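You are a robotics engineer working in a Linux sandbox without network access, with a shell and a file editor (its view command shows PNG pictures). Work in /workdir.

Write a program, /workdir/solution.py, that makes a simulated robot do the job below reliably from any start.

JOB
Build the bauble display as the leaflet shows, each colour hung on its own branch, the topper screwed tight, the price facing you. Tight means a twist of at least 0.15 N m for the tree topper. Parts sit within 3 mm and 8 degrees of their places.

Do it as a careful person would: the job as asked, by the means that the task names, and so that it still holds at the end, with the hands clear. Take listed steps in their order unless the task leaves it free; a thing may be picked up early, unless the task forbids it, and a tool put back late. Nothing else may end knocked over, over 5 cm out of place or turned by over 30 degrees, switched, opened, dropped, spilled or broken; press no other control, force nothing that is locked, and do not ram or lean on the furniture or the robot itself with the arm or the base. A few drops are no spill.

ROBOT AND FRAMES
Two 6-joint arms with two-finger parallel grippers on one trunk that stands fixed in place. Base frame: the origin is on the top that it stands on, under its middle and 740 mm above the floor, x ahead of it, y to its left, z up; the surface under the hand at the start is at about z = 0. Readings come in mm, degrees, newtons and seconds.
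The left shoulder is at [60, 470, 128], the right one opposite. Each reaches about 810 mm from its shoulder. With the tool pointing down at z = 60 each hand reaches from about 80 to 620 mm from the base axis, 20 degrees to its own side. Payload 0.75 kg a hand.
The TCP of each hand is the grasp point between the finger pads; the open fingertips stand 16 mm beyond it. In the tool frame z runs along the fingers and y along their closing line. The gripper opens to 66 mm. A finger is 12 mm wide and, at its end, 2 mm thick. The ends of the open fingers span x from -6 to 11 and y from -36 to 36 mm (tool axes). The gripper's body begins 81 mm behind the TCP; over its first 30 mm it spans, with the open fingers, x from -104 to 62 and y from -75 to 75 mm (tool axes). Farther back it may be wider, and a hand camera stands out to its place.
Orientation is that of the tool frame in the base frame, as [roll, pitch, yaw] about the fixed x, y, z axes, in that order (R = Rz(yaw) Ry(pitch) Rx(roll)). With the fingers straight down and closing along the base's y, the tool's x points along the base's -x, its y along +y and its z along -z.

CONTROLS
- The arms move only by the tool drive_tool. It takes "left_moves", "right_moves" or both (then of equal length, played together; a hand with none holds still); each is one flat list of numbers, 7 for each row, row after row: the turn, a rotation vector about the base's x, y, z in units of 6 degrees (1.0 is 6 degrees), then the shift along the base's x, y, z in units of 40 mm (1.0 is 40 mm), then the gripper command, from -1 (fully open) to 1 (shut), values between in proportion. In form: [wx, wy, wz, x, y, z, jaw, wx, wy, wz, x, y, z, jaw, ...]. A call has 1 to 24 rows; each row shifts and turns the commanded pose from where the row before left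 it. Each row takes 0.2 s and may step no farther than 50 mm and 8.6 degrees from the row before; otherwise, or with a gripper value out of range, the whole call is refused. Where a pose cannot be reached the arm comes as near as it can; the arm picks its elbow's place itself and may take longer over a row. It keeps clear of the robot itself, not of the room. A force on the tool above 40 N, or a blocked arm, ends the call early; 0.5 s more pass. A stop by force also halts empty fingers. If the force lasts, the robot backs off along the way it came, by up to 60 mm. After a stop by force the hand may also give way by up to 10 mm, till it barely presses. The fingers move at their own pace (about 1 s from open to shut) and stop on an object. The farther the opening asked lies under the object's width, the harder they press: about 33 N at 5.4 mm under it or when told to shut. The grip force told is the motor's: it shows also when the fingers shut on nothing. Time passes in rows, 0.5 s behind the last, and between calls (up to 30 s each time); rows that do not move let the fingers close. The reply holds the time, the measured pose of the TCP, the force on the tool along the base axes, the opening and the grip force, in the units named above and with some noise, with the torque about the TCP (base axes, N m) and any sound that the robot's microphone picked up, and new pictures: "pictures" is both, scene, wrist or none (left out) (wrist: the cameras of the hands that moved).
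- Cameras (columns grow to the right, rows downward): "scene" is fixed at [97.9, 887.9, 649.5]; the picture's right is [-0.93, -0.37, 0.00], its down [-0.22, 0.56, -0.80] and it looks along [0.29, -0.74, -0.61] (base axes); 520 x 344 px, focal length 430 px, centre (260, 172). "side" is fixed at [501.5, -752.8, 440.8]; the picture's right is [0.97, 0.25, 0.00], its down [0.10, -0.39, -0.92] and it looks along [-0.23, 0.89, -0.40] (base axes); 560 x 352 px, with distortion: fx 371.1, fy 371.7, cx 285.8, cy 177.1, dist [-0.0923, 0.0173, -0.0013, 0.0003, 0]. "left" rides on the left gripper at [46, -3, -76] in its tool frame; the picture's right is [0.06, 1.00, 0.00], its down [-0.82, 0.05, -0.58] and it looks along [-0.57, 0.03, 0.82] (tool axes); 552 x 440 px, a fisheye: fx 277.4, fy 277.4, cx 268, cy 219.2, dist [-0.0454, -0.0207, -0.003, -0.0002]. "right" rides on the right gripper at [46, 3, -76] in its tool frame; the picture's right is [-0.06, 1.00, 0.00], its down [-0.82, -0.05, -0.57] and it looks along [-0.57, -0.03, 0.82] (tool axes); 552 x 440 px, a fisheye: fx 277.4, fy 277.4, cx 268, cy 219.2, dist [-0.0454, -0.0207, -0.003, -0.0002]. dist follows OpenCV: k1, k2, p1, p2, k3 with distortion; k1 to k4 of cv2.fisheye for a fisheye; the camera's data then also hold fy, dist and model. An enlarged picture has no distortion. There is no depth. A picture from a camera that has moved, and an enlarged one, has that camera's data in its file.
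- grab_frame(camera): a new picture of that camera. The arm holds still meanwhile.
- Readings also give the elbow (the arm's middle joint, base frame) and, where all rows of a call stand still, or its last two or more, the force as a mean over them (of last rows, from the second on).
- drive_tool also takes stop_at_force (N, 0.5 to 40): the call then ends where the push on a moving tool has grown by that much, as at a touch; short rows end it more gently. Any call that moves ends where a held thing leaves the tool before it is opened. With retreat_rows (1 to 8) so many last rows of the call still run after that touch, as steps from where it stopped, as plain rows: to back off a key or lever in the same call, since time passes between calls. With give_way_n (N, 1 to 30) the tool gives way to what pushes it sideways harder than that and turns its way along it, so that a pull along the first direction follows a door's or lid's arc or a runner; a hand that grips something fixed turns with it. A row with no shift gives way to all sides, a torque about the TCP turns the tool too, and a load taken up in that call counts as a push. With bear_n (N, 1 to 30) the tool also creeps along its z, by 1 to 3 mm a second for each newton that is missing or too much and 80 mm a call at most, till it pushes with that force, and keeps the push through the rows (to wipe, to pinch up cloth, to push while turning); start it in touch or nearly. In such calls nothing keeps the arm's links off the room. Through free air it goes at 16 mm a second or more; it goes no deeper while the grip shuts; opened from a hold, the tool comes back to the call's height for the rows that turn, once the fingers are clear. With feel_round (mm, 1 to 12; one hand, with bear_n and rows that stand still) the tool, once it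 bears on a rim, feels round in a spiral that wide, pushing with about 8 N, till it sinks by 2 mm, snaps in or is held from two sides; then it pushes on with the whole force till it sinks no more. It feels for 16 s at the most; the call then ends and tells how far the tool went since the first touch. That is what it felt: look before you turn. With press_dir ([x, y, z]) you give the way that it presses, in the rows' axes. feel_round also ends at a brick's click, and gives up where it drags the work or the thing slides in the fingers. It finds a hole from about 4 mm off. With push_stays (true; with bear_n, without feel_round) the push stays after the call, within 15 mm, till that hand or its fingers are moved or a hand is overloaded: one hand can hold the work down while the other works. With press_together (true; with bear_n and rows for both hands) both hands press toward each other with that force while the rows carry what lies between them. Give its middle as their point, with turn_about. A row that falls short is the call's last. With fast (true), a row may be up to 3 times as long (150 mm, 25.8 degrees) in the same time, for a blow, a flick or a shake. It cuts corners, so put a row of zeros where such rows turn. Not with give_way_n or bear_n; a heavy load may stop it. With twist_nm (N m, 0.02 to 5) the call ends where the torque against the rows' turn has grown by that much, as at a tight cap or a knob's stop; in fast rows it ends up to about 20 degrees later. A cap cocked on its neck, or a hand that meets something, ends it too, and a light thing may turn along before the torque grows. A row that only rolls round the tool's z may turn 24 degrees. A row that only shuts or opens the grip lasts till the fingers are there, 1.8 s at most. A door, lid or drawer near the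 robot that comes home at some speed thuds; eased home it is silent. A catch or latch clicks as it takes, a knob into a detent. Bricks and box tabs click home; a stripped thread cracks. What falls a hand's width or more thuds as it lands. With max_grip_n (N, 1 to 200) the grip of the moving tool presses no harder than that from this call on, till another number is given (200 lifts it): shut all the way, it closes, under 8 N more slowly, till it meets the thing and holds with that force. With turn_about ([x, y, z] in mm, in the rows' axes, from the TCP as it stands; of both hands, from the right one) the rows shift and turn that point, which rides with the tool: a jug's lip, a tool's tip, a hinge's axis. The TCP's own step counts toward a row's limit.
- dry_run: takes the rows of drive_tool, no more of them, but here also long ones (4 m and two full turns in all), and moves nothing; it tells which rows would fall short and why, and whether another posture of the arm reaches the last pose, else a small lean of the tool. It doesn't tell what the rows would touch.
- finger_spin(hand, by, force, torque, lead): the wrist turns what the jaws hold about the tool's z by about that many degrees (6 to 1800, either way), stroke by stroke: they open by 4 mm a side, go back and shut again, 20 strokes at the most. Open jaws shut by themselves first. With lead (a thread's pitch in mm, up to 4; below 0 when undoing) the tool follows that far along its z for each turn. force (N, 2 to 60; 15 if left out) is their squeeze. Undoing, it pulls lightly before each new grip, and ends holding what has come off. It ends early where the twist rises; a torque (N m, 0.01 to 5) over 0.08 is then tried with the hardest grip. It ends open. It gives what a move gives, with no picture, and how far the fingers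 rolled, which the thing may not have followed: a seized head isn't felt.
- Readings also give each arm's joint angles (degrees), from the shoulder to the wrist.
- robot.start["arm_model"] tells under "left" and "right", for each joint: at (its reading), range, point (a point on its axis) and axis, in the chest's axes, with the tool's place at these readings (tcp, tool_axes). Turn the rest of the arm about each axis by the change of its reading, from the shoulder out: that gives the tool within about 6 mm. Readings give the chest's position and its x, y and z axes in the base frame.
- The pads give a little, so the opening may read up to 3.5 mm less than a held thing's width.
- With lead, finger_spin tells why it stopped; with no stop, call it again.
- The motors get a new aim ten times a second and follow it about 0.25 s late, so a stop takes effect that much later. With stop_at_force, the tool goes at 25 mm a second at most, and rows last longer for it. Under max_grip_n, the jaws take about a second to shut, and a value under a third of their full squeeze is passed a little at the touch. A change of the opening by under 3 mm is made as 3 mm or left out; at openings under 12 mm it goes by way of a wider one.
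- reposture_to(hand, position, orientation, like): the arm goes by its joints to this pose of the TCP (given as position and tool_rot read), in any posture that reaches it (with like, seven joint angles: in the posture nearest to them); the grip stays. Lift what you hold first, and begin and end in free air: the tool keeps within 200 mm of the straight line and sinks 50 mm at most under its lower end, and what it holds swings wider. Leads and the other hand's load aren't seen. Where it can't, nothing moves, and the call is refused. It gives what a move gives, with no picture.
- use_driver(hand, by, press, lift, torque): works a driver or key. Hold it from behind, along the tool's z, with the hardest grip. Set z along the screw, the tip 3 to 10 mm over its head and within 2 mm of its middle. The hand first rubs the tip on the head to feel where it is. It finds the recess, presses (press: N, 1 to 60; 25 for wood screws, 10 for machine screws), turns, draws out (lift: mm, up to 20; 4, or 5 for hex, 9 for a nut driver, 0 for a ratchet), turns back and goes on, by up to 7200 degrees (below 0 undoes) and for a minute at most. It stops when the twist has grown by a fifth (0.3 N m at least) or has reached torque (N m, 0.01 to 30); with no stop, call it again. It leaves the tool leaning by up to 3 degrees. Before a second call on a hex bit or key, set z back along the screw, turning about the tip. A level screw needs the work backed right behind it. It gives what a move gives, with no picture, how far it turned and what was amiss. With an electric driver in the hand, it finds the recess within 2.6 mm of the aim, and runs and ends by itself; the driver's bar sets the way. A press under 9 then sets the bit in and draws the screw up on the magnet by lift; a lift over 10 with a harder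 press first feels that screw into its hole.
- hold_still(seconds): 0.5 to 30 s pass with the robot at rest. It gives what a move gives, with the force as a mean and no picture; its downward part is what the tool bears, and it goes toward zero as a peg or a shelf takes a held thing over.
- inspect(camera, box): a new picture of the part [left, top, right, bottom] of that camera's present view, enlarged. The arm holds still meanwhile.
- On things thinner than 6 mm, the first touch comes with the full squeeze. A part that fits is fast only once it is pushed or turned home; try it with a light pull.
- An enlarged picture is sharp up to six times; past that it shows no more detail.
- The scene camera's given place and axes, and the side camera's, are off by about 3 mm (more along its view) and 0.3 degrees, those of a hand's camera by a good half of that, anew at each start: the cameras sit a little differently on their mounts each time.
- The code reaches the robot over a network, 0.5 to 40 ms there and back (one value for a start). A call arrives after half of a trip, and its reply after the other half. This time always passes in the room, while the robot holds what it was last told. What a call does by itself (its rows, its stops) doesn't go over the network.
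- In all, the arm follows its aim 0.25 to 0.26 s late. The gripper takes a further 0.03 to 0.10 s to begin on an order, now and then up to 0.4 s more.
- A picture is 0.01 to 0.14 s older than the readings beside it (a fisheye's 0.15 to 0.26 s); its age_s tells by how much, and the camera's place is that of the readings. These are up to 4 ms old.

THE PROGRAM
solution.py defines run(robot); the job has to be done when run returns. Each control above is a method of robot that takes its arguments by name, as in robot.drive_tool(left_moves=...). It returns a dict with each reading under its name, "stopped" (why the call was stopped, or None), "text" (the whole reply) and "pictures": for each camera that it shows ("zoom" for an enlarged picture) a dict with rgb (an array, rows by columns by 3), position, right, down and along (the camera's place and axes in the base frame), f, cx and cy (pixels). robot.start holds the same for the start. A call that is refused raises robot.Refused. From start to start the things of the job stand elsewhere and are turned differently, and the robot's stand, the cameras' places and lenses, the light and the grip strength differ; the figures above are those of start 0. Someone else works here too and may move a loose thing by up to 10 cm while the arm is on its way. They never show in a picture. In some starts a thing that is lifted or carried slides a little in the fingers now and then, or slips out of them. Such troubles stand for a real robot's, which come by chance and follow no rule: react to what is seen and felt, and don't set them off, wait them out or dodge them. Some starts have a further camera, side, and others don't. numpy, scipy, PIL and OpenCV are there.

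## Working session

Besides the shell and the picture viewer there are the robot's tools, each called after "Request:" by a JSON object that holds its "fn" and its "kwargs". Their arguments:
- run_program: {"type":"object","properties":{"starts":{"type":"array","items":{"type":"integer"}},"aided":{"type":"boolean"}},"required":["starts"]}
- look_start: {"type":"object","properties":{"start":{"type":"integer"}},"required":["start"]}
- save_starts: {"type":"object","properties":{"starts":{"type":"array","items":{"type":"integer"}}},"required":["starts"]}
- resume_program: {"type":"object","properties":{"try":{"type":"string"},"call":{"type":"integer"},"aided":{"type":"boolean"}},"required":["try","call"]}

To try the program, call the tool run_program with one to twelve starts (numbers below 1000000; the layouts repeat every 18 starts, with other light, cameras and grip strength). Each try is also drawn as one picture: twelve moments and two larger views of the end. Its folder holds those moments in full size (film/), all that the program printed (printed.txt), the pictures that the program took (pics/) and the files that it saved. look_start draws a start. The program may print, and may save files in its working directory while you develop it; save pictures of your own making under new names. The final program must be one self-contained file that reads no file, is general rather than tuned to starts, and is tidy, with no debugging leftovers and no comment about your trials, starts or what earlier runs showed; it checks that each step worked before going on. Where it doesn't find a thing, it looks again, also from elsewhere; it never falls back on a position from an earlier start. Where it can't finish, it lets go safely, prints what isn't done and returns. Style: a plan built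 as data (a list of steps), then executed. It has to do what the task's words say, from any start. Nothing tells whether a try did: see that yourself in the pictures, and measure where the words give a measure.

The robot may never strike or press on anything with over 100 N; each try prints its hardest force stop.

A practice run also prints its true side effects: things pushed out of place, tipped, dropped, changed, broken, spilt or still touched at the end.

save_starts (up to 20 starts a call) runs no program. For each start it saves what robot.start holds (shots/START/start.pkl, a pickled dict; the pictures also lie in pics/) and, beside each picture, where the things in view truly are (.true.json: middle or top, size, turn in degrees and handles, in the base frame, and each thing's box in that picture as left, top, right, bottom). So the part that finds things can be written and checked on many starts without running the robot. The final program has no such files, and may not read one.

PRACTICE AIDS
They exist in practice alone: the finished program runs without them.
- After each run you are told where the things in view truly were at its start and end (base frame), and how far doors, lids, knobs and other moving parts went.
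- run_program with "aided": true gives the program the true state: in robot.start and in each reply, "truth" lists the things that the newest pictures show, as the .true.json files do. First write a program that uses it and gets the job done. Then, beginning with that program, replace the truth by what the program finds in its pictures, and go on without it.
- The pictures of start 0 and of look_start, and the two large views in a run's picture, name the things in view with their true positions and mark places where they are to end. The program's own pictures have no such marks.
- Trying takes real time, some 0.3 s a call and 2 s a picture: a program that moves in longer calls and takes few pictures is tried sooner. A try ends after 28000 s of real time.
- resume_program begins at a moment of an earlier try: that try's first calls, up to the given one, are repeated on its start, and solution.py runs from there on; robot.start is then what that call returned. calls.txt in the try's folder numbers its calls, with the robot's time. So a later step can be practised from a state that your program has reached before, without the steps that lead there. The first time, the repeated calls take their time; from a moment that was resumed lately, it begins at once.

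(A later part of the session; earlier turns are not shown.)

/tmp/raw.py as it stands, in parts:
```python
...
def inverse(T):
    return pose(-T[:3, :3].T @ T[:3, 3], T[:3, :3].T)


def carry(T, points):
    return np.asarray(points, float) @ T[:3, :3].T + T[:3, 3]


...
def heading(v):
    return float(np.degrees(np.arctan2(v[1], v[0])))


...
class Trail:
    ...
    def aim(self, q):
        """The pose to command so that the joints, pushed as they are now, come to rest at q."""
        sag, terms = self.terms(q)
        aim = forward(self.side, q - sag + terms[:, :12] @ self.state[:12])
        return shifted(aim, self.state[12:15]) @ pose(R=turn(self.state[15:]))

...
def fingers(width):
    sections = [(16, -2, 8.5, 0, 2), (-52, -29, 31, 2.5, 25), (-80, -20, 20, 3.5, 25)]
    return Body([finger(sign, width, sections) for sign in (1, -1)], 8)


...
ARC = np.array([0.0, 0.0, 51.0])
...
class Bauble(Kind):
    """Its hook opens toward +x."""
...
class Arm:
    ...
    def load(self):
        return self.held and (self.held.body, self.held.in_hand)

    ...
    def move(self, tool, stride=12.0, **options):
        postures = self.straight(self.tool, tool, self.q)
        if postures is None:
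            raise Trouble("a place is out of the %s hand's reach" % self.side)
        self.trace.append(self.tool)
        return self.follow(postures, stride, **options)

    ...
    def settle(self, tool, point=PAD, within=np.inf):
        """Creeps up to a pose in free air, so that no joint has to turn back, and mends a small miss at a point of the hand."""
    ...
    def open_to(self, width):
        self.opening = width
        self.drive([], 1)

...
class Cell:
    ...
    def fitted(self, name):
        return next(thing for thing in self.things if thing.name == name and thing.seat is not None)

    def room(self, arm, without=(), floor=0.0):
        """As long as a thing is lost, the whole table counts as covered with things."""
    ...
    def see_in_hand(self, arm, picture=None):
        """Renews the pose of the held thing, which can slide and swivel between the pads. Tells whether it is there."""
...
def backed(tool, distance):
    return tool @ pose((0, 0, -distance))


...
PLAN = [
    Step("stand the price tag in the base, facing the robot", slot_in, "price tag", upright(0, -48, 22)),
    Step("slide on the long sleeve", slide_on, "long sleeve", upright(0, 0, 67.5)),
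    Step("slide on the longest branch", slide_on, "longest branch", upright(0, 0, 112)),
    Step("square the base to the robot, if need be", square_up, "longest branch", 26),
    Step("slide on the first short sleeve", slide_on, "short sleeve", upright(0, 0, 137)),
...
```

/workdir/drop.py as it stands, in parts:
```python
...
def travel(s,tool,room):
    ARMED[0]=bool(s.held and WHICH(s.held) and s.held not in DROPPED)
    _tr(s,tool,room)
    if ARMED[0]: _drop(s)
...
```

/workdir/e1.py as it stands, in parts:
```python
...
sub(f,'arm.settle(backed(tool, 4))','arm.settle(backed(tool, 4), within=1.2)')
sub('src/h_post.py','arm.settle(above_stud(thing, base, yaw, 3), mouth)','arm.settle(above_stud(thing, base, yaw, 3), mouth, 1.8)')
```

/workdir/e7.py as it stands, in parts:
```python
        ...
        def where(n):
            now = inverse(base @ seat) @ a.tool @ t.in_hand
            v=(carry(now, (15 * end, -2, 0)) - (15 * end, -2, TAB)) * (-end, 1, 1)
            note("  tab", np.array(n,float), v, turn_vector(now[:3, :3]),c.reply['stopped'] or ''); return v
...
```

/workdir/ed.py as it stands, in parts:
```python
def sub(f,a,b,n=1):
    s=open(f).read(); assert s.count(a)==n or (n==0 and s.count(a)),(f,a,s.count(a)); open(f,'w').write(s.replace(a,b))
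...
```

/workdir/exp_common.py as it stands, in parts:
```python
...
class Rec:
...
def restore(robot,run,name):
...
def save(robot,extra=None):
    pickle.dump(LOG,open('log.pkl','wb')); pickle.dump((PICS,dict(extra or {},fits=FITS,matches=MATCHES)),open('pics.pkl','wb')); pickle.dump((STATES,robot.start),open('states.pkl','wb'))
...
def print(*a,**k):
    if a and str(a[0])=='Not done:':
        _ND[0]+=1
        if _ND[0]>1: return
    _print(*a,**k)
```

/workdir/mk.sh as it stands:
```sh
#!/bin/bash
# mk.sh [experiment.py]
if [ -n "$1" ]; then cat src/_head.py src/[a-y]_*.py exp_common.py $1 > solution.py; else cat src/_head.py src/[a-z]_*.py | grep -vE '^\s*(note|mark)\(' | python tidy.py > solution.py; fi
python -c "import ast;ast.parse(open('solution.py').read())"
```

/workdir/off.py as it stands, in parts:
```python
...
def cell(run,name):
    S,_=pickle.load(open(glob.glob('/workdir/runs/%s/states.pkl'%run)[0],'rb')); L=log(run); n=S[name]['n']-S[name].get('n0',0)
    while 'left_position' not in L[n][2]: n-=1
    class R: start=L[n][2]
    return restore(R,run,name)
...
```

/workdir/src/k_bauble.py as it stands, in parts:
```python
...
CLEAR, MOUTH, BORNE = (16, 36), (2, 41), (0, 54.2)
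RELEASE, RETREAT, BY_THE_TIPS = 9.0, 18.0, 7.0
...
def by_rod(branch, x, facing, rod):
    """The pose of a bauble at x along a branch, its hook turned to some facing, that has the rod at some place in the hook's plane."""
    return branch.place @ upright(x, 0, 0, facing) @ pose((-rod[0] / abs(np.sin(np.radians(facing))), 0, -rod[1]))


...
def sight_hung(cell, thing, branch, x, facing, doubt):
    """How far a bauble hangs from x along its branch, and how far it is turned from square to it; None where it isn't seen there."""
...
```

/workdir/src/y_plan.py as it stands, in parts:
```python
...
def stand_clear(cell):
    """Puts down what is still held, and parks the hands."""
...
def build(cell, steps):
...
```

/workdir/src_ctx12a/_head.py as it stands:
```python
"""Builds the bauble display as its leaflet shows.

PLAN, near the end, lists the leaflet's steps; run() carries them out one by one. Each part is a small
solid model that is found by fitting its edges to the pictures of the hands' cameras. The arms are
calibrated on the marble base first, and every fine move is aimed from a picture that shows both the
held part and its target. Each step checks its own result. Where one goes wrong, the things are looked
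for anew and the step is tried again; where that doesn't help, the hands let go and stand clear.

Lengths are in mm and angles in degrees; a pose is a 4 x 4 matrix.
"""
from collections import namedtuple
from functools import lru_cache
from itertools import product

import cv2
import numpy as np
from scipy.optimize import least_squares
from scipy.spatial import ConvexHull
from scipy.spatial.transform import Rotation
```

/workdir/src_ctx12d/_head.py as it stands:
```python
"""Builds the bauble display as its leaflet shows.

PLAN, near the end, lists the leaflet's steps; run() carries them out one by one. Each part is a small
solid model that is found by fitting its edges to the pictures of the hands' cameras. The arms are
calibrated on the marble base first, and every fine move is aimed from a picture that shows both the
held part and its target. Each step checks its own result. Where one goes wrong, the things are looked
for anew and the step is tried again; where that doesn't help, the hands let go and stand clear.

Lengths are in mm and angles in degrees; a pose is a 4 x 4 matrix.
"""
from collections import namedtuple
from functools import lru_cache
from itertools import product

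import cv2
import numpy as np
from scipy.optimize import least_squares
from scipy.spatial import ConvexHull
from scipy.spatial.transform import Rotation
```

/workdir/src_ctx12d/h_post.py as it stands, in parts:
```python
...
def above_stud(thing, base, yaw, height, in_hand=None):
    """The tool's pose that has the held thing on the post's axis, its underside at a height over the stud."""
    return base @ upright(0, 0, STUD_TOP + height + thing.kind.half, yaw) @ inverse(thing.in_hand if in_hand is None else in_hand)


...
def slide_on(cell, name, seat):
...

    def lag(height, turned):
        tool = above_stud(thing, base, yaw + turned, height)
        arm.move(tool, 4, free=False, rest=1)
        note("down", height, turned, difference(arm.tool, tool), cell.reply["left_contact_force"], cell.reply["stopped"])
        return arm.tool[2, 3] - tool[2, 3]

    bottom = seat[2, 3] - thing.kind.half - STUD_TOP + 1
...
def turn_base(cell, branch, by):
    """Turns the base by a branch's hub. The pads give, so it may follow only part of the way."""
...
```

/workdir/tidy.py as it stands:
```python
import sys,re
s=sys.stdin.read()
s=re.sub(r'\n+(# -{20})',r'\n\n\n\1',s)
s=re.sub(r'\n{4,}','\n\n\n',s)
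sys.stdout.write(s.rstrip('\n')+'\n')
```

View /workdir/v/a.png

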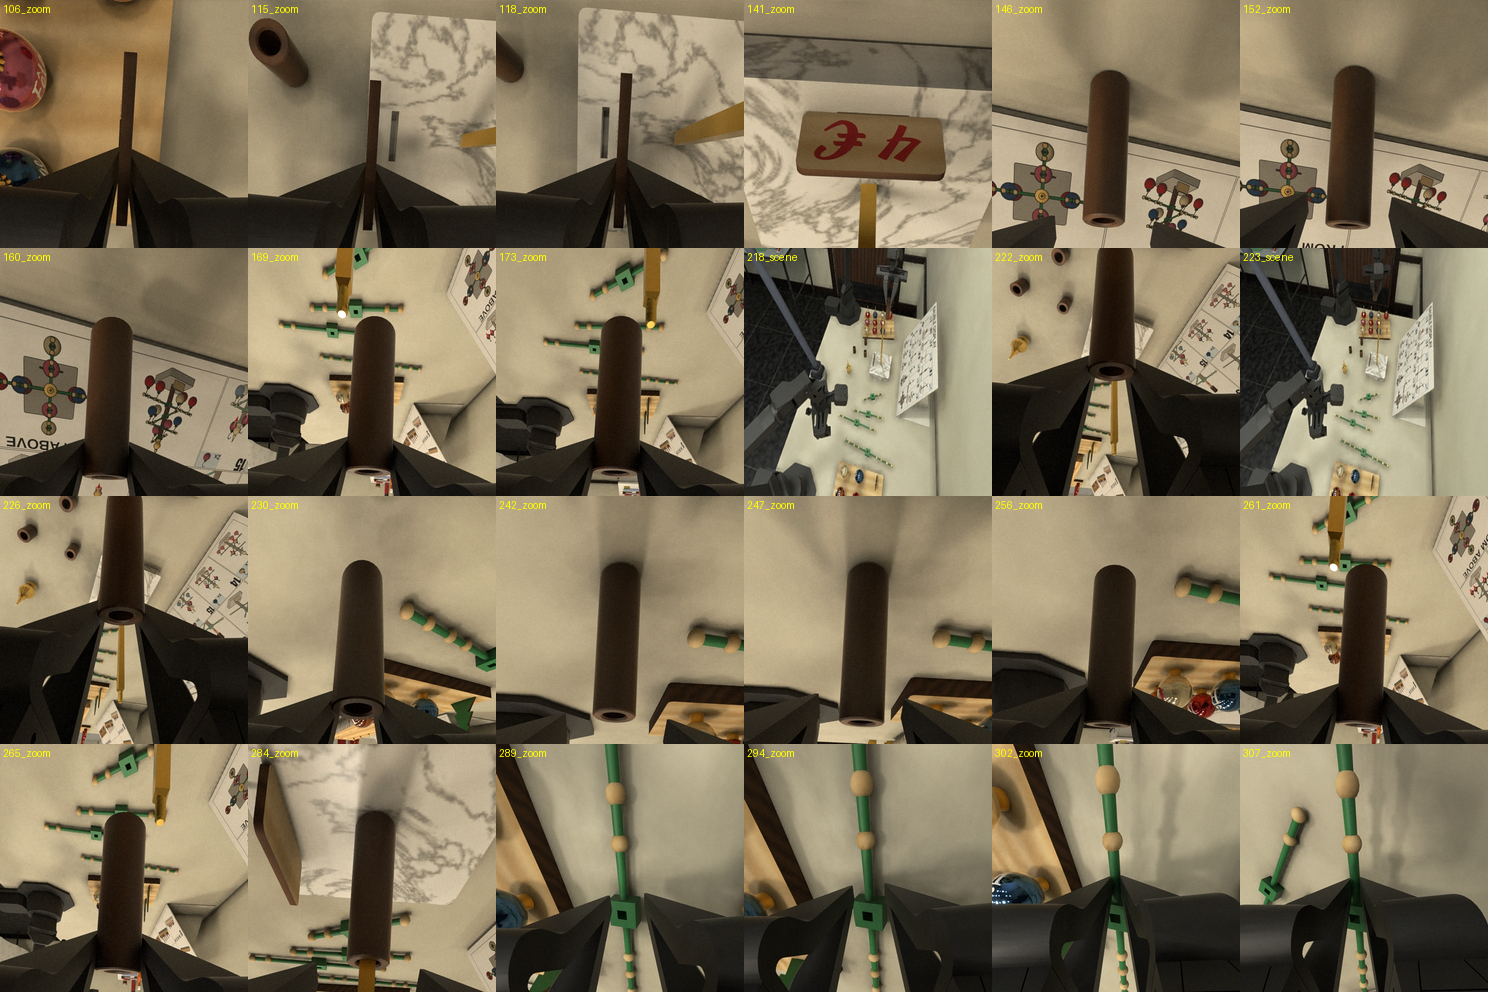

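```bash
cd /workdir; grep -h " down " runs/0[45]*/notes.txt | wc -l; grep " down " runs/0[45]*/notes.txt | awk '{v=$7; if (v+0>=4 || $4!=0) print}' | cut -c6-130 | head -40
```

```text
1366
040_start1801/notes.txt:150 down -25.0 0 [-0.2 1.5 7.4 -1.0 -0.9 0.1] [6.3 -16.2 11.4] None
040_start1801/notes.txt:151 down -25.0 2 [0.5 0.2 0.2 -0.1 -0.3 0.3] [-4.1 13.8 -9.4] None
040_start1801/notes.txt:473 down -63.0 0 [0.9 -0.9 4.1 -0.7 -0.3 0.1] [3.5 -3.4 8.7] None
040_start1801/notes.txt:474 down -63.0 2 [0.9 -0.4 2.2 -0.5 -0.2 -0.3] [2.7 0.1 2.6] None
040_start1801/notes.txt:539 down -25.0 0 [-0.0 0.4 4.9 -0.4 -0.7 -0.0] [7.4 -15.7 6.3] None
040_start1801/notes.txt:540 down -25.0 2 [0.2 -0.1 -0.4 0.0 0.1 0.0] [-2.6 13.3 -7.3] None
040_start1912/notes.txt:216 down -25.0 0 [-0.4 -0.3 5.0 -0.4 -0.6 -0.1] [15.1 -7.1 5.7] None
040_start1912/notes.txt:217 down -25.0 2 [-0.1 -0.4 -0.2 0.2 -0.4 -0.1] [16.4 -8.8 5.6] None
040_start1912/notes.txt:261 down -128.5 0 [0.8 -0.1 6.2 -0.5 -0.7 -0.1] [4.9 -5.4 8.4] None
040_start1912/notes.txt:262 down -128.5 2 [1.5 -0.1 3.7 -0.3 -0.3 -0.2] [-4.6 10.5 -1.1] None
040_start1912/notes.txt:263 down -163.0 0 [0.8 -0.3 5.3 -0.3 -0.6 -0.4] [2.4 -5.9 7.4] None
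040_start1912/notes.txt:264 down -163.0 2 [1.4 0.1 3.1 -0.2 -0.1 -0.4] [-6.2 10.9 -0.8] None
040_start2133/notes.txt:369 down -25.0 0 [1.3 -3.1 7.9 -1.0 -1.0 -0.7] [2.9 -8.7 17.3] None
040_start2133/notes.txt:370 down -25.0 2 [0.8 -0.3 -3.5 0.4 -0.0 0.0] [0.3 4.5 -0.3] None
040_start2133/notes.txt:487 down -25.0 0 [0.1 0.6 4.2 -0.2 -0.3 0.0] [4.7 -11.0 5.9] None
040_start2133/notes.txt:488 down -25.0 2 [0.8 0.5 1.5 0.2 -0.4 0.1] [-3.6 14.6 -5.0] None
040_start2248/notes.txt:224 down -25.0 0 [-1.3 -0.1 9.0 -1.0 -1.0 0.1] [17.4 -7.6 11.3] None
040_start2248/notes.txt:225 down -25.0 2 [-0.2 -0.4 0.1 -0.0 0.1 -0.1] [16.8 -7.9 5.5] None
040_start2248/notes.txt:350 down -25.0 0 [0.6 -1.0 9.2 -0.8 -1.4 -0.1] [-1.3 -3.0 16.1] None
040_start2248/notes.txt:351 down -25.0 2 [0.1 -0.3 8.4 -1.0 -1.1 -0.4] [-4.5 9.0 1.4] None
040_start2248/notes.txt:352 down -25.0 -2 [-0.1 0.5 3.3 -0.8 -0.1 0.2] [3.2 -12.4 5.6] None
040_start2248/notes.txt:560 down -25.0 0 [0.1 0.6 7.9 -1.0 -0.7 0.2] [5.9 -10.9 8.5] None
040_start2248/notes.txt:561 down -25.0 2 [0.9 -0.2 -0.2 -0.2 -0.1 0.0] [-1.9 9.9 -4.1] None
040_start2454/notes.txt:376 down -25.0 0 [-1.3 0.9 6.8 -1.1 -0.5 -0.3] [4.0 -12.1 5.9] None
040_start2454/notes.txt:377 down -25.0 2 [-1.0 0.2 1.8 -0.0 -0.1 0.1] [-8.2 14.6 -5.7] None
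040_start2454/notes.txt:378 down -59.0 0 [-1.1 0.4 6.2 -0.8 -0.3 0.3] [2.5 -10.3 4.6] None
040_start2454/notes.txt:379 down -59.0 2 [-0.9 0.3 5.9 -0.2 -0.5 -0.1] [-10.1 14.7 -0.4] None
040_start2454/notes.txt:380 down -59.0 -2 [-1.3 0.3 -0.3 -0.3 -0.1 0.2] [4.4 -13.5 4.1] None
040_start2454/notes.txt:482 down -25.0 0 [-0.1 0.5 6.1 -0.5 -0.7 0.1] [12.2 -4.1 6.4] None
040_start2454/notes.txt:483 down -25.0 2 [0.5 0.2 -1.5 0.1 -0.2 -0.3] [14.4 -6.0 5.1] None
040_start2454/notes.txt:588 down -25.0 0 [0.6 0.1 8.8 -0.0 -1.1 -0.2] [-1.4 -7.3 19.4] None
040_start2454/notes.txt:589 down -25.0 2 [0.2 0.3 0.8 0.1 -0.2 -0.1] [-3.5 12.6 -4.6] None
040_start2564/notes.txt:248 down -25.0 0 [0.9 0.0 8.4 -1.1 -0.4 0.5] [6.0 -0.2 16.3] None
040_start2564/notes.txt:249 down -25.0 2 [0.2 0.3 3.0 -0.4 -0.2 0.1] [14.2 -8.1 5.8] None
040_start2564/notes.txt:356 down -25.0 0 [-0.0 0.2 8.9 0.1 -1.5 -0.2] [-1.5 -6.5 18.7] None
040_start2564/notes.txt:357 down -25.0 2 [-1.1 0.4 8.7 -0.6 -0.7 -0.0] [-10.3 9.9 3.8] None
040_start2564/notes.txt:358 down -25.0 -2 [-1.4 0.2 -0.5 -0.2 0.2 -0.1] [6.0 -14.3 5.6] None
040_start2564/notes.txt:399 down -25.0 0 [0.1 0.2 5.3 -0.2 -0.4 -0.1] [8.1 -9.5 5.6] None
040_start2564/notes.txt:400 down -25.0 2 [0.5 0.4 -2.8 0.2 0.3 -0.1] [0.8 2.2 2.5] None
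040_start2564/notes.txt:465 down -25.0 0 [0.9 -0.8 9.0 -1.1 -0.4 0.5] [6.4 -0.1 17.5] None
```

```bash
cd /workdir; grep " down " runs/0[45]*/notes.txt | awk '{v=$6; if (v+0>=9.5 || $NF!="None") print}' | cut -c6-150 | head -20; echo; python - <<'E'
import glob,re,collections
C=collections.Counter(); 
for f in glob.glob('runs/0[45]*/notes.txt'):
    prev=None;n=0
    for l in open(f):
        w=l.split()
        if len(w)>2 and w[1]=='down':
            if w[2]==prev: n+=1
            else:
                if prev: C[(prev=='-25.0' or float(prev)>-25.1,n)]+=1
                prev=w[2]; n=1
        elif prev: C[(float(prev)>-25.1,n)]+=1; prev=None
print(sorted(C.items()))
E
```

```text
[((False, 1), 912), ((False, 2), 24), ((False, 3), 5), ((False, 4), 3), ((True, 1), 258), ((True, 2), 47), ((True, 3), 9)]
```

```bash
cd /workdir; python - <<'E'
from ed import sub
f='src/h_post.py'
sub(f,'''    def lag(height, turned):
        tool = above_stud(thing, base, yaw + turned, height)
        arm.move(tool, 4, free=False, rest=1)
''','''    def lag(height, turned):
        """How far the hand stays above its aim. If that is much, the part may have slid in the fingers."""
        tool = above_stud(thing, base, yaw + turned, height)
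        if not arm.move(tool, 4, free=False, rest=1) or arm.tool[2, 3] - tool[2, 3] > 10:
            cell.see_in_hand(arm)
''')
E
grep "== mark" runs/055_start8530/notes.txt runs/053_start6352/notes.txt | grep -E "s3$|s18$|s22$"; cat drop.py | head -30
cat > shove.py <<'E'
def shove(c,name,where,by):
    arm,branch,x=c.left,c.fitted(where[0]),where[1]; hook=carry(branch.place,(x,0,0))
    thing=next(t for t in c.things if t.name==name and t.seat is not None and np.linalg.norm(carry(t.place,ARC)-hook)<25)
    facing=90*np.sign(heading((inverse(branch.place)@thing.place)[:,0])); arm.grip,arm.opening=Bauble.grips[0],RELEASE
    arm.travel(backed(by_rod(branch,x,facing,BORNE)@arm.grip.tool,25),c.room(arm))
    sight_hung(c,thing,branch,x,facing,8)
    arm.settle(backed(by_rod(branch,x,facing,BORNE)@arm.grip.tool,7),within=1.2)
    tool=by_rod(branch,x+by,facing,BORNE)@arm.grip.tool
    arm.open_to(4); arm.move(backed(tool,7),2,free=False); arm.move(backed(tool,25),10)
    print('shoved',name,x,np.round(sight_hung(c,thing,branch,x,facing,3) or (99,99),1))
_n=note
def note(*a):
    _n(*a)
    if a[0] in('REVIEW','CENTRE'): print(a[0],*a[1:-2],np.round(a[-2:],1))
def run(robot):
    robot=Rec(robot)
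    try:
        for run,m in (('055_start8530','s22'),('053_start6352','s18'),('055_start8530','s3')):
            S=pickle.load(open('/workdir/runs/%s/states.pkl'%run,'rb'))[0][m]; L=pickle.load(open('/workdir/runs/%s/log.pkl'%run,'rb'))
            if np.linalg.norm(np.array(L[S['n']][2].get('left_position',L[S['n']-1][2].get('left_position')))-robot.start.get('left_position',0))<3: break
        c=restore(robot,run,m)
        if m=='s22':
            for s,by in zip(PLAN[-8:],(8,4,-8,-5,8,8,-8,8)): shove(c,s.part,s.where,by)
            build(c,list(PLAN[-10:])+list(PLAN[-10:]))
        elif m=='s18':
            for s,by in zip(PLAN[18:20],(8,4)): shove(c,s.part,s.where,by)
            build(c,list(PLAN[18:]))
        else:
            for _ in range(3): turn_base(c,c.fitted('longest branch'),22)
            stand_clear(c)
    except Exception: print(traceback.format_exc()[-700:])
    finally: save(robot)
E
./mk.sh shove.py; grep -B3 "mark s3$" runs/055_start8530/notes.txt
```

```text
runs/055_start8530/notes.txt:223 == mark s3
runs/055_start8530/notes.txt:1076 == mark s18
runs/055_start8530/notes.txt:1243 == mark s22
runs/053_start6352/notes.txt:246 == mark s3
runs/053_start6352/notes.txt:1092 == mark s18
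runs/053_start6352/notes.txt:1244 == mark s22
RES=('040_start2676','ready'); UPTO=1; SEED=3
WHICH=lambda t:True
DROPPED=set(); ARMED=[0]; DICE=np.random.default_rng(SEED)
_tr=Arm.travel; _dr=Arm.drive
def _drop(s):
    DROPPED.add(s.held); ARMED[0]=0; note('DROP',s.held.name,(s.tool@s.held.in_hand)[:3,3])
    s.opening=s.grip.opening; _dr(s,[],3); s.opening=0; _dr(s,[],1); _dr(s,[],3)
def travel(s,tool,room):
    ARMED[0]=bool(s.held and WHICH(s.held) and s.held not in DROPPED)
    _tr(s,tool,room)
    if ARMED[0]: _drop(s)
def drive(s,aims,rest=0,**o):
    if ARMED[0] and len(aims)>3 and DICE.random()<0.6:
        _dr(s,aims[:DICE.integers(2,len(aims))]); _drop(s)
    return _dr(s,aims,rest,**o)
Arm.travel=travel; Arm.drive=drive
def run(robot):
    robot=Rec(robot)
    try:
        if RES:
            c=restore(robot,*RES); n=0 if RES[1]=='ready' else int(RES[1][1:])
            for t in c.things: t.home=t.place if t.home is None else t.home
        else: c,n=Cell(robot),0
        del PLAN[UPTO:]
        build(c,list(PLAN[n:]))
    except Exception: print(traceback.format_exc()[-700:])
    finally: save(robot)
_lo=Cell.loose
Cell.loose=lambda s,n:[t for t in _lo(s,n) if t in DROPPED] or _lo(s,n)
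218 down -139.0 0 [0.1 0.4 2.1 0.0 0.5 -0.0] [0.1 1.1 7.1] None
219 down -177.0 0 [-0.0 0.8 -0.7 0.0 0.5 0.1] [1.3 -0.8 4.8] None
223 match longest branch pic45 sup 0.96/283 [-0.2 0.6 -0.1 0.0 0.0 0.1]
223 == mark s3
```

Request:
{"fn": "resume_program", "kwargs": {"try": "055_start8530", "call": 1243}}

```text
start 8530: the program ran to its end; ended at 2163 s after 338 calls; force stops 0; side effects: none; picture: runs/058_start8530/film.png
truly, at the start (base frame, mm): marble base middle [375.0, 151.0, 141.0], turned -128.0 degrees; long sleeve middle [446.0, -4.0, 38.0], turned -103.0 degrees; longest branch middle [383.0, -237.0, 7.0], turned -7.0 degrees; hooked bauble middle [228.0, 487.0, 47.0], turned -97.0 degrees; hooked bauble middle [280.0, 420.0, 47.0], turned -97.0 degrees; hooked bauble middle [272.0, 360.0, 47.0], turned -97.0 degrees; hooked bauble middle [407.0, 464.0, 47.0], turned -97.0 degrees; short sleeve middle [224.0, 257.0, 18.0], turned -110.0 degrees; long branch middle [372.0, -169.0, 7.0], turned -5.0 degrees; hooked bauble middle [213.0, 368.0, 47.0], turned -97.0 degrees; hooked bauble middle [347.0, 472.0, 47.0], turned -97.0 degrees; short sleeve middle [360.0, 276.0, 18.0], turned -94.0 degrees; short branch middle [345.0, -109.0, 7.0], turned 1.0 degrees; hooked bauble middle [288.0, 479.0, 47.0], turned -97.0 degrees; hooked bauble middle [332.0, 353.0, 47.0], turned -97.0 degrees; short sleeve middle [216.0, 139.0, 18.0], turned -65.0 degrees
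truly, at the end (base frame, mm): marble base middle [371.0, 158.0, 141.0], turned -138.0 degrees; long sleeve middle [371.0, 158.0, 68.0], turned 140.0 degrees; longest branch middle [371.0, 158.0, 112.0], turned 43.0 degrees; hooked bauble middle [324.0, 114.0, 78.0], turned -44.0 degrees; hooked bauble middle [419.0, 202.0, 78.0], turned -47.0 degrees; hooked bauble middle [282.0, 75.0, 78.0], turned -47.0 degrees; hooked bauble middle [461.0, 241.0, 78.0], turned -48.0 degrees; short sleeve middle [371.0, 158.0, 137.0], turned 161.0 degrees; long branch middle [371.0, 158.0, 162.0], turned 128.0 degrees; hooked bauble middle [431.0, 81.0, 128.0], turned 37.0 degrees; hooked bauble middle [310.0, 235.0, 128.0], turned 39.0 degrees; short sleeve middle [371.0, 158.0, 237.0], turned -40.0 degrees; short branch middle [371.0, 158.0, 212.0], turned 41.0 degrees; hooked bauble middle [426.0, 207.0, 178.0], turned -48.0 degrees; hooked bauble middle [315.0, 109.0, 178.0], turned -49.0 degrees; short sleeve middle [371.0, 158.0, 187.0], turned -158.0 degrees
shoved red bauble 122 [3.5 6.2]
shoved red bauble -122 [-1.5  1.2]
shoved gold bauble 98 [ -3.3 -18.6]
shoved gold bauble -98 [ -4.6 -12.5]
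shoved blue bauble 74 [ 3.  -7.9]
shoved blue bauble -74 [ 3.2 -0.7]
shoved pink bauble 50 [-3.5  3.7]
shoved pink bauble -50 [ 1.4 -0.6]
REVIEW red bauble 65 [-0.2  2.3]
REVIEW red bauble -65 [-0.4 -0. ]
REVIEW red bauble 122 [3.4 4.3]
CENTRE [3.5 5.3]
REVIEW red bauble -122 [ 0.2 16. ]
CENTRE [ 0.1 15.7]
REVIEW gold bauble 98 [ -3.2 -10.9]
CENTRE [ -3.4 -14.7]
REVIEW gold bauble -98 [-4.7 -9.3]
CENTRE [ -4.6 -10.3]
REVIEW blue bauble 74 [ 3.1 -7.3]
CENTRE [ 3. -7.]
REVIEW blue bauble -74 [  4.5 -10. ]
CENTRE [ 4. -6.]
REVIEW pink bauble 50 [-4.8 11.2]
CENTRE [-4.7 11. ]
REVIEW pink bauble -50 [ 3.1 -9.8]
CENTRE [  3.3 -14.2]
REVIEW red bauble 65 [-0.1  1.8]
REVIEW red bauble -65 [-0.2  0. ]
REVIEW red bauble 122 [-0.1 -0.3]
REVIEW red bauble -122 [-0.9 -0.2]
REVIEW gold bauble 98 [-0.5 -0.6]
REVIEW gold bauble -98 [-0.5  0.1]
REVIEW blue bauble 74 [-0.2  0.3]
REVIEW blue bauble -74 [-0.2 -1.3]
REVIEW pink bauble 50 [ 1.1 -0.7]
REVIEW pink bauble -50 [1.3 1. ]
```

Request:
{"fn": "resume_program", "kwargs": {"try": "053_start6352", "call": 1092}}

```text
start 6352: the program ran to its end; ended at 1915 s after 293 calls; force stops 0; side effects: none; picture: runs/059_start6352/film.png
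truly, at the start (base frame, mm): marble base middle [375.0, 151.0, 141.0], turned -128.0 degrees; long sleeve middle [446.0, -4.0, 38.0], turned -103.0 degrees; longest branch middle [383.0, -237.0, 7.0], turned -7.0 degrees; hooked bauble middle [228.0, 487.0, 47.0], turned -97.0 degrees; hooked bauble middle [280.0, 420.0, 47.0], turned -97.0 degrees; hooked bauble middle [272.0, 360.0, 47.0], turned -97.0 degrees; hooked bauble middle [407.0, 464.0, 47.0], turned -97.0 degrees; short sleeve middle [224.0, 257.0, 18.0], turned -110.0 degrees; long branch middle [372.0, -169.0, 7.0], turned -5.0 degrees; hooked bauble middle [213.0, 368.0, 47.0], turned -97.0 degrees; hooked bauble middle [347.0, 472.0, 47.0], turned -97.0 degrees; short sleeve middle [360.0, 276.0, 18.0], turned -94.0 degrees; short branch middle [345.0, -109.0, 7.0], turned 1.0 degrees; hooked bauble middle [288.0, 479.0, 47.0], turned -97.0 degrees; hooked bauble middle [332.0, 353.0, 47.0], turned -97.0 degrees; short sleeve middle [216.0, 139.0, 18.0], turned -65.0 degrees
truly, at the end (base frame, mm): marble base middle [359.0, 148.0, 141.0], turned -125.0 degrees; long sleeve middle [359.0, 148.0, 68.0], turned 137.0 degrees; longest branch middle [359.0, 148.0, 112.0], turned 58.0 degrees; hooked bauble middle [324.0, 92.0, 78.0], turned -32.0 degrees; hooked bauble middle [393.0, 203.0, 78.0], turned -31.0 degrees; hooked bauble middle [294.0, 44.0, 78.0], turned -32.0 degrees; hooked bauble middle [423.0, 252.0, 78.0], turned -32.0 degrees; short sleeve middle [359.0, 148.0, 137.0], turned 107.0 degrees; long branch middle [359.0, 148.0, 162.0], turned 144.0 degrees; hooked bauble middle [438.0, 91.0, 128.0], turned -126.0 degrees; hooked bauble middle [279.0, 205.0, 128.0], turned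 -126.0 degrees; short sleeve middle [359.0, 148.0, 187.0], turned -121.0 degrees; short branch middle [359.0, 148.0, 212.0], turned 53.0 degrees; hooked bauble middle [403.0, 207.0, 178.0], turned -37.0 degrees; hooked bauble middle [314.0, 89.0, 178.0], turned -36.0 degrees; short sleeve middle [359.0, 148.0, 237.0], turned -125.0 degrees
shoved red bauble 65 [3.8 3.4]
shoved red bauble -65 [2.4 0.1]
REVIEW red bauble 65 [3.8 3.4]
CENTRE [3.9 4.9]
REVIEW red bauble -65 [2.5 1.1]
CENTRE [ 2.4 -0.2]
CENTRE [-2.5  7.6]
REVIEW red bauble 65 [ 0.6 -1.4]
REVIEW red bauble -65 [0.1 1.1]
REVIEW red bauble 122 [-0.1 -0.5]
REVIEW red bauble -122 [-0.2 -0.3]
REVIEW gold bauble 98 [-0.4 -0.8]
REVIEW gold bauble -98 [ 0.4 -0.3]
REVIEW blue bauble 74 [ 0.3 -0.6]
REVIEW blue bauble -74 [-0.3 -0.3]
REVIEW pink bauble 50 [ 0.4 -0. ]
REVIEW pink bauble -50 [-0.3 -0.5]
```

```bash
cd /workdir; sed -i 's/zip(PLAN\[-8:\],(8,4,-8,-5,8,8,-8,8))/zip(PLAN[-6:],(-13,12,13,-12,-13,13))/; s/list(PLAN\[-10:\])+list(PLAN\[-10:\])/list(PLAN[-6:])+list(PLAN[-6:])/; s/arm.open_to(4); arm.move(backed(tool,7),2,free=False); arm.move(backed(tool,25),10)/arm.close(8); tool=by_rod(branch,x+by*.55,facing,BORNE)@arm.grip.tool; arm.move(backed(tool,7),2,free=False); arm.open_to(5); arm.move(backed(tool,25),10)/' shove.py; ./mk.sh shove.py
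```

```text
(no output)
```

Request:
{"fn": "resume_program", "kwargs": {"try": "055_start8530", "call": 1243}}

```text
start 8530: the program ran to its end; ended at 2013 s after 253 calls; force stops 0; side effects: none; picture: runs/060_start8530/film.png
truly, at the start (base frame, mm): marble base middle [375.0, 151.0, 141.0], turned -128.0 degrees; long sleeve middle [446.0, -4.0, 38.0], turned -103.0 degrees; longest branch middle [383.0, -237.0, 7.0], turned -7.0 degrees; hooked bauble middle [228.0, 487.0, 47.0], turned -97.0 degrees; hooked bauble middle [280.0, 420.0, 47.0], turned -97.0 degrees; hooked bauble middle [272.0, 360.0, 47.0], turned -97.0 degrees; hooked bauble middle [407.0, 464.0, 47.0], turned -97.0 degrees; short sleeve middle [224.0, 257.0, 18.0], turned -110.0 degrees; long branch middle [372.0, -169.0, 7.0], turned -5.0 degrees; hooked bauble middle [213.0, 368.0, 47.0], turned -97.0 degrees; hooked bauble middle [347.0, 472.0, 47.0], turned -97.0 degrees; short sleeve middle [360.0, 276.0, 18.0], turned -94.0 degrees; short branch middle [345.0, -109.0, 7.0], turned 1.0 degrees; hooked bauble middle [288.0, 479.0, 47.0], turned -97.0 degrees; hooked bauble middle [332.0, 353.0, 47.0], turned -97.0 degrees; short sleeve middle [216.0, 139.0, 18.0], turned -65.0 degrees
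truly, at the end (base frame, mm): marble base middle [371.0, 158.0, 141.0], turned -138.0 degrees; long sleeve middle [371.0, 158.0, 68.0], turned 142.0 degrees; longest branch middle [371.0, 158.0, 112.0], turned 44.0 degrees; hooked bauble middle [325.0, 113.0, 78.0], turned -42.0 degrees; hooked bauble middle [418.0, 204.0, 78.0], turned -46.0 degrees; hooked bauble middle [284.0, 73.0, 78.0], turned -46.0 degrees; hooked bauble middle [459.0, 243.0, 78.0], turned -46.0 degrees; short sleeve middle [371.0, 158.0, 137.0], turned 163.0 degrees; long branch middle [371.0, 158.0, 162.0], turned 130.0 degrees; hooked bauble middle [434.0, 83.0, 128.0], turned 41.0 degrees; hooked bauble middle [308.0, 234.0, 128.0], turned 41.0 degrees; short sleeve middle [371.0, 158.0, 237.0], turned -39.0 degrees; short branch middle [371.0, 158.0, 212.0], turned 43.0 degrees; hooked bauble middle [425.0, 207.0, 178.0], turned -45.0 degrees; hooked bauble middle [316.0, 108.0, 178.0], turned -48.0 degrees; short sleeve middle [371.0, 158.0, 187.0], turned -156.0 degrees
shoved gold bauble 98 [-7.1 -0.5]
shoved gold bauble -98 [ 5.4 -2.8]
shoved blue bauble 74 [ 6.1 -1. ]
shoved blue bauble -74 [-5.4 -1.4]
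shoved pink bauble 50 [-6.  -2.4]
shoved pink bauble -50 [ 7.6 -2.6]
REVIEW gold bauble 98 [-7.2 -0.9]
CENTRE [-7.4 -1.5]
REVIEW gold bauble -98 [ 5.9 -0. ]
CENTRE [5.9 0.6]
REVIEW blue bauble 74 [6.  0.1]
CENTRE [ 6.  -0.5]
REVIEW blue bauble -74 [-5.1 -1.3]
CENTRE [-5.3 -0.1]
REVIEW pink bauble 50 [-6.1 -1.5]
CENTRE [-6.  -0.6]
CENTRE [-1.3  8.7]
REVIEW pink bauble -50 [ 7.6 -1.7]
CENTRE [6.9 7.4]
REVIEW gold bauble 98 [-0.7  1.1]
REVIEW gold bauble -98 [-0.6  0.7]
REVIEW blue bauble 74 [-1.2  1.6]
REVIEW blue bauble -74 [-0.2 -1.2]
REVIEW pink bauble 50 [ 1.1 -1.3]
REVIEW pink bauble -50 [ 1.6 -2.6]
```

```bash
cd /workdir; ./mk.sh; python lint.py; cp solution.py final_e.py; rm -rf src_ctx13e; cp -r src src_ctx13e; wc -l solution.py
```

```text
unused def run
unused in hides {'margin', 'eye'}
unused in cloud {'spacing'}
attrs never read set()
undefined set()
lines 2364 longest 141 over 140: 1
2364 solution.py
```

Request:
{"fn": "run_program", "kwargs": {"starts": [9220,9549,10205,7333]}}

```text
start 9220: the program ran to its end; ended at 1713 s after 1238 calls; force stops 0; side effects: none; picture: runs/061_start9220/film.png
truly, at the start (base frame, mm): marble base middle [418.0, 134.0, 141.0], turned -90.0 degrees; long sleeve middle [474.0, -37.0, 38.0], turned -120.0 degrees; longest branch middle [393.0, -240.0, 7.0], turned 2.0 degrees; hooked bauble middle [227.0, 456.0, 47.0], turned -88.0 degrees; hooked bauble middle [289.0, 398.0, 47.0], turned -88.0 degrees; hooked bauble middle [290.0, 338.0, 47.0], turned -88.0 degrees; hooked bauble middle [407.0, 461.0, 47.0], turned -88.0 degrees; short sleeve middle [152.0, 158.0, 18.0], turned -86.0 degrees; long branch middle [354.0, -176.0, 7.0], turned 6.0 degrees; hooked bauble middle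 [230.0, 336.0, 47.0], turned -88.0 degrees; hooked bauble middle [347.0, 460.0, 47.0], turned -88.0 degrees; short sleeve middle [289.0, 200.0, 18.0], turned -78.0 degrees; short branch middle [378.0, -109.0, 7.0], turned -5.0 degrees; hooked bauble middle [287.0, 458.0, 47.0], turned -88.0 degrees; hooked bauble middle [350.0, 340.0, 47.0], turned -88.0 degrees; short sleeve middle [405.0, 260.0, 18.0], turned -63.0 degrees
truly, at the end (base frame, mm): marble base middle [420.0, 135.0, 141.0], turned -92.0 degrees; long sleeve middle [420.0, 135.0, 68.0], turned -93.0 degrees; longest branch middle [420.0, 135.0, 112.0], turned 88.0 degrees; hooked bauble middle [422.0, 201.0, 78.0], turned -6.0 degrees; hooked bauble middle [417.0, 70.0, 78.0], turned -2.0 degrees; hooked bauble middle [425.0, 257.0, 78.0], turned -2.0 degrees; hooked bauble middle [416.0, 14.0, 78.0], turned -2.0 degrees; short sleeve middle [420.0, 135.0, 137.0], turned 82.0 degrees; long branch middle [420.0, 135.0, 162.0], turned 178.0 degrees; hooked bauble middle [323.0, 139.0, 128.0], turned -92.0 degrees; hooked bauble middle [518.0, 131.0, 128.0], turned -92.0 degrees; short sleeve middle [420.0, 135.0, 187.0], turned -138.0 degrees; short branch middle [420.0, 135.0, 212.0], turned -93.0 degrees; hooked bauble middle [424.0, 209.0, 178.0], turned -3.0 degrees; hooked bauble middle [416.0, 61.0, 178.0], turned -3.0 degrees; short sleeve middle [420.0, 135.0, 237.0], turned -117.0 degrees

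start 9549: the program ran to its end; ended at 1759 s after 1252 calls; force stops 0; side effects: none; picture: runs/061_start9549/film.png
truly, at the start (base frame, mm): marble base middle [356.0, 136.0, 141.0], turned -94.0 degrees; long sleeve middle [446.0, -6.0, 38.0], turned -89.0 degrees; longest branch middle [407.0, -261.0, 7.0], turned 5.0 degrees; hooked bauble middle [278.0, 467.0, 47.0], turned -94.0 degrees; hooked bauble middle [333.0, 403.0, 47.0], turned -94.0 degrees; hooked bauble middle [329.0, 343.0, 47.0], turned -94.0 degrees; hooked bauble middle [458.0, 453.0, 47.0], turned -94.0 degrees; short sleeve middle [194.0, 213.0, 18.0], turned -110.0 degrees; long branch middle [315.0, -177.0, 7.0], turned -10.0 degrees; hooked bauble middle [269.0, 347.0, 47.0], turned -94.0 degrees; hooked bauble middle [398.0, 458.0, 47.0], turned -94.0 degrees; short sleeve middle [192.0, 168.0, 18.0], turned -110.0 degrees; short branch middle [360.0, -91.0, 7.0], turned 1.0 degrees; hooked bauble middle [338.0, 462.0, 47.0], turned -94.0 degrees; hooked bauble middle [388.0, 338.0, 47.0], turned -94.0 degrees; short sleeve middle [287.0, 267.0, 18.0], turned -86.0 degrees
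truly, at the end (base frame, mm): marble base middle [356.0, 136.0, 141.0], turned -95.0 degrees; long sleeve middle [356.0, 136.0, 68.0], turned -179.0 degrees; longest branch middle [356.0, 136.0, 112.0], turned 85.0 degrees; hooked bauble middle [361.0, 200.0, 78.0], turned -8.0 degrees; hooked bauble middle [351.0, 70.0, 78.0], turned -5.0 degrees; hooked bauble middle [366.0, 257.0, 78.0], turned -5.0 degrees; hooked bauble middle [346.0, 14.0, 78.0], turned -4.0 degrees; short sleeve middle [356.0, 136.0, 137.0], turned -57.0 degrees; long branch middle [356.0, 135.0, 162.0], turned -5.0 degrees; hooked bauble middle [258.0, 144.0, 128.0], turned -95.0 degrees; hooked bauble middle [454.0, 127.0, 128.0], turned -94.0 degrees; short sleeve middle [356.0, 136.0, 237.0], turned 172.0 degrees; short branch middle [356.0, 136.0, 212.0], turned -98.0 degrees; hooked bauble middle [346.0, 62.0, 178.0], turned -8.0 degrees; hooked bauble middle [366.0, 209.0, 178.0], turned -8.0 degrees; short sleeve middle [356.0, 136.0, 187.0], turned -169.0 degrees

start 10205: the program ran to its end; ended at 1770 s after 1241 calls; force stops 0; side effects: none; picture: runs/061_start10205/film.png
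truly, at the start (base frame, mm): marble base middle [386.0, 141.0, 141.0], turned -93.0 degrees; long sleeve middle [489.0, 15.0, 38.0], turned -98.0 degrees; longest branch middle [384.0, -253.0, 7.0], turned -8.0 degrees; hooked bauble middle [229.0, 456.0, 47.0], turned -81.0 degrees; hooked bauble middle [298.0, 406.0, 47.0], turned -81.0 degrees; hooked bauble middle [307.0, 347.0, 47.0], turned -81.0 degrees; hooked bauble middle [407.0, 484.0, 47.0], turned -81.0 degrees; short sleeve middle [187.0, 199.0, 18.0], turned -76.0 degrees; long branch middle [297.0, -154.0, 7.0], turned -5.0 degrees; hooked bauble middle [248.0, 337.0, 47.0], turned -81.0 degrees; hooked bauble middle [347.0, 475.0, 47.0], turned -81.0 degrees; short sleeve middle [268.0, 192.0, 18.0], turned -124.0 degrees; short branch middle [354.0, -105.0, 7.0], turned 0.0 degrees; hooked bauble middle [288.0, 465.0, 47.0], turned -81.0 degrees; hooked bauble middle [367.0, 356.0, 47.0], turned -81.0 degrees; short sleeve middle [254.0, 268.0, 18.0], turned -68.0 degrees
truly, at the end (base frame, mm): marble base middle [388.0, 143.0, 141.0], turned -95.0 degrees; long sleeve middle [388.0, 143.0, 68.0], turned 159.0 degrees; longest branch middle [388.0, 143.0, 112.0], turned -95.0 degrees; hooked bauble middle [394.0, 207.0, 78.0], turned -8.0 degrees; hooked bauble middle [382.0, 78.0, 78.0], turned -5.0 degrees; hooked bauble middle [399.0, 265.0, 78.0], turned -5.0 degrees; hooked bauble middle [377.0, 21.0, 78.0], turned -5.0 degrees; short sleeve middle [388.0, 143.0, 187.0], turned -140.0 degrees; long branch middle [388.0, 143.0, 162.0], turned 174.0 degrees; hooked bauble middle [486.0, 133.0, 128.0], turned -96.0 degrees; hooked bauble middle [291.0, 153.0, 128.0], turned -96.0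 degrees; short sleeve middle [388.0, 143.0, 237.0], turned 177.0 degrees; short branch middle [388.0, 143.0, 212.0], turned -98.0 degrees; hooked bauble middle [378.0, 69.0, 178.0], turned -8.0 degrees; hooked bauble middle [399.0, 216.0, 178.0], turned -8.0 degrees; short sleeve middle [388.0, 143.0, 137.0], turned -139.0 degrees

start 7333: the program ran to its end; ended at 1963 s after 1379 calls; force stops 0; side effects: none; picture: runs/061_start7333/film.png
truly, at the start (base frame, mm): marble base middle [366.0, 107.0, 141.0], turned -83.0 degrees; long sleeve middle [471.0, 45.0, 38.0], turned -118.0 degrees; longest branch middle [288.0, -220.0, 7.0], turned 3.0 degrees; hooked bauble middle [267.0, 468.0, 47.0], turned -91.0 degrees; hooked bauble middle [326.0, 407.0, 47.0], turned -91.0 degrees; hooked bauble middle [325.0, 347.0, 47.0], turned -91.0 degrees; hooked bauble middle [447.0, 465.0, 47.0], turned -91.0 degrees; short sleeve middle [371.0, 212.0, 18.0], turned -80.0 degrees; long branch middle [345.0, -169.0, 7.0], turned 2.0 degrees; hooked bauble middle [265.0, 348.0, 47.0], turned -91.0 degrees; hooked bauble middle [387.0, 466.0, 47.0], turned -91.0 degrees; short sleeve middle [246.0, 165.0, 18.0], turned -61.0 degrees; short branch middle [341.0, -111.0, 7.0], turned 3.0 degrees; hooked bauble middle [327.0, 467.0, 47.0], turned -91.0 degrees; hooked bauble middle [385.0, 346.0, 47.0], turned -91.0 degrees; short sleeve middle [193.0, 140.0, 18.0], turned -119.0 degrees
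truly, at the end (base frame, mm): marble base middle [370.0, 111.0, 141.0], turned -88.0 degrees; long sleeve middle [371.0, 111.0, 68.0], turned -28.0 degrees; longest branch middle [371.0, 110.0, 112.0], turned 89.0 degrees; hooked bauble middle [372.0, 175.0, 78.0], turned -5.0 degrees; hooked bauble middle [370.0, 47.0, 78.0], turned -1.0 degrees; hooked bauble middle [373.0, 232.0, 78.0], turned -1.0 degrees; hooked bauble middle [369.0, -12.0, 78.0], turned -1.0 degrees; short sleeve middle [370.0, 111.0, 237.0], turned 25.0 degrees; long branch middle [370.0, 111.0, 162.0], turned -179.0 degrees; hooked bauble middle [273.0, 109.0, 128.0], turned -89.0 degrees; hooked bauble middle [468.0, 112.0, 128.0], turned -89.0 degrees; short sleeve middle [370.0, 110.0, 187.0], turned -118.0 degrees; short branch middle [370.0, 111.0, 212.0], turned 89.0 degrees; hooked bauble middle [370.0, 37.0, 178.0], turned 0.0 degrees; hooked bauble middle [371.0, 184.0, 178.0], turned -1.0 degrees; short sleeve middle [370.0, 111.0, 137.0], turned -134.0 degrees
```

```bash
cd /workdir; cmp solution.py final_e.py && echo same; cat runs/061_*/printed.txt; ls runs/061_start7333 runs/061_start7333/film; awk 'length>140' solution.py
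```

```text
same
runs/061_start7333:
calls.txt
film
film.png
pics
printed.txt
solution.py

runs/061_start7333/film:
00_0s.png
01_50s.png
02_111s.png
03_176s.png
04_279s.png
05_429s.png
06_693s.png
07_856s.png
08_1055s.png
09_1302s.png
10_1602s.png
11_1963s.png
    return [Step("%s a %s bauble on the %s, %d mm from the post" % (verb, colour, branch, x), action, colour + " bauble", (branch, side * x))
```

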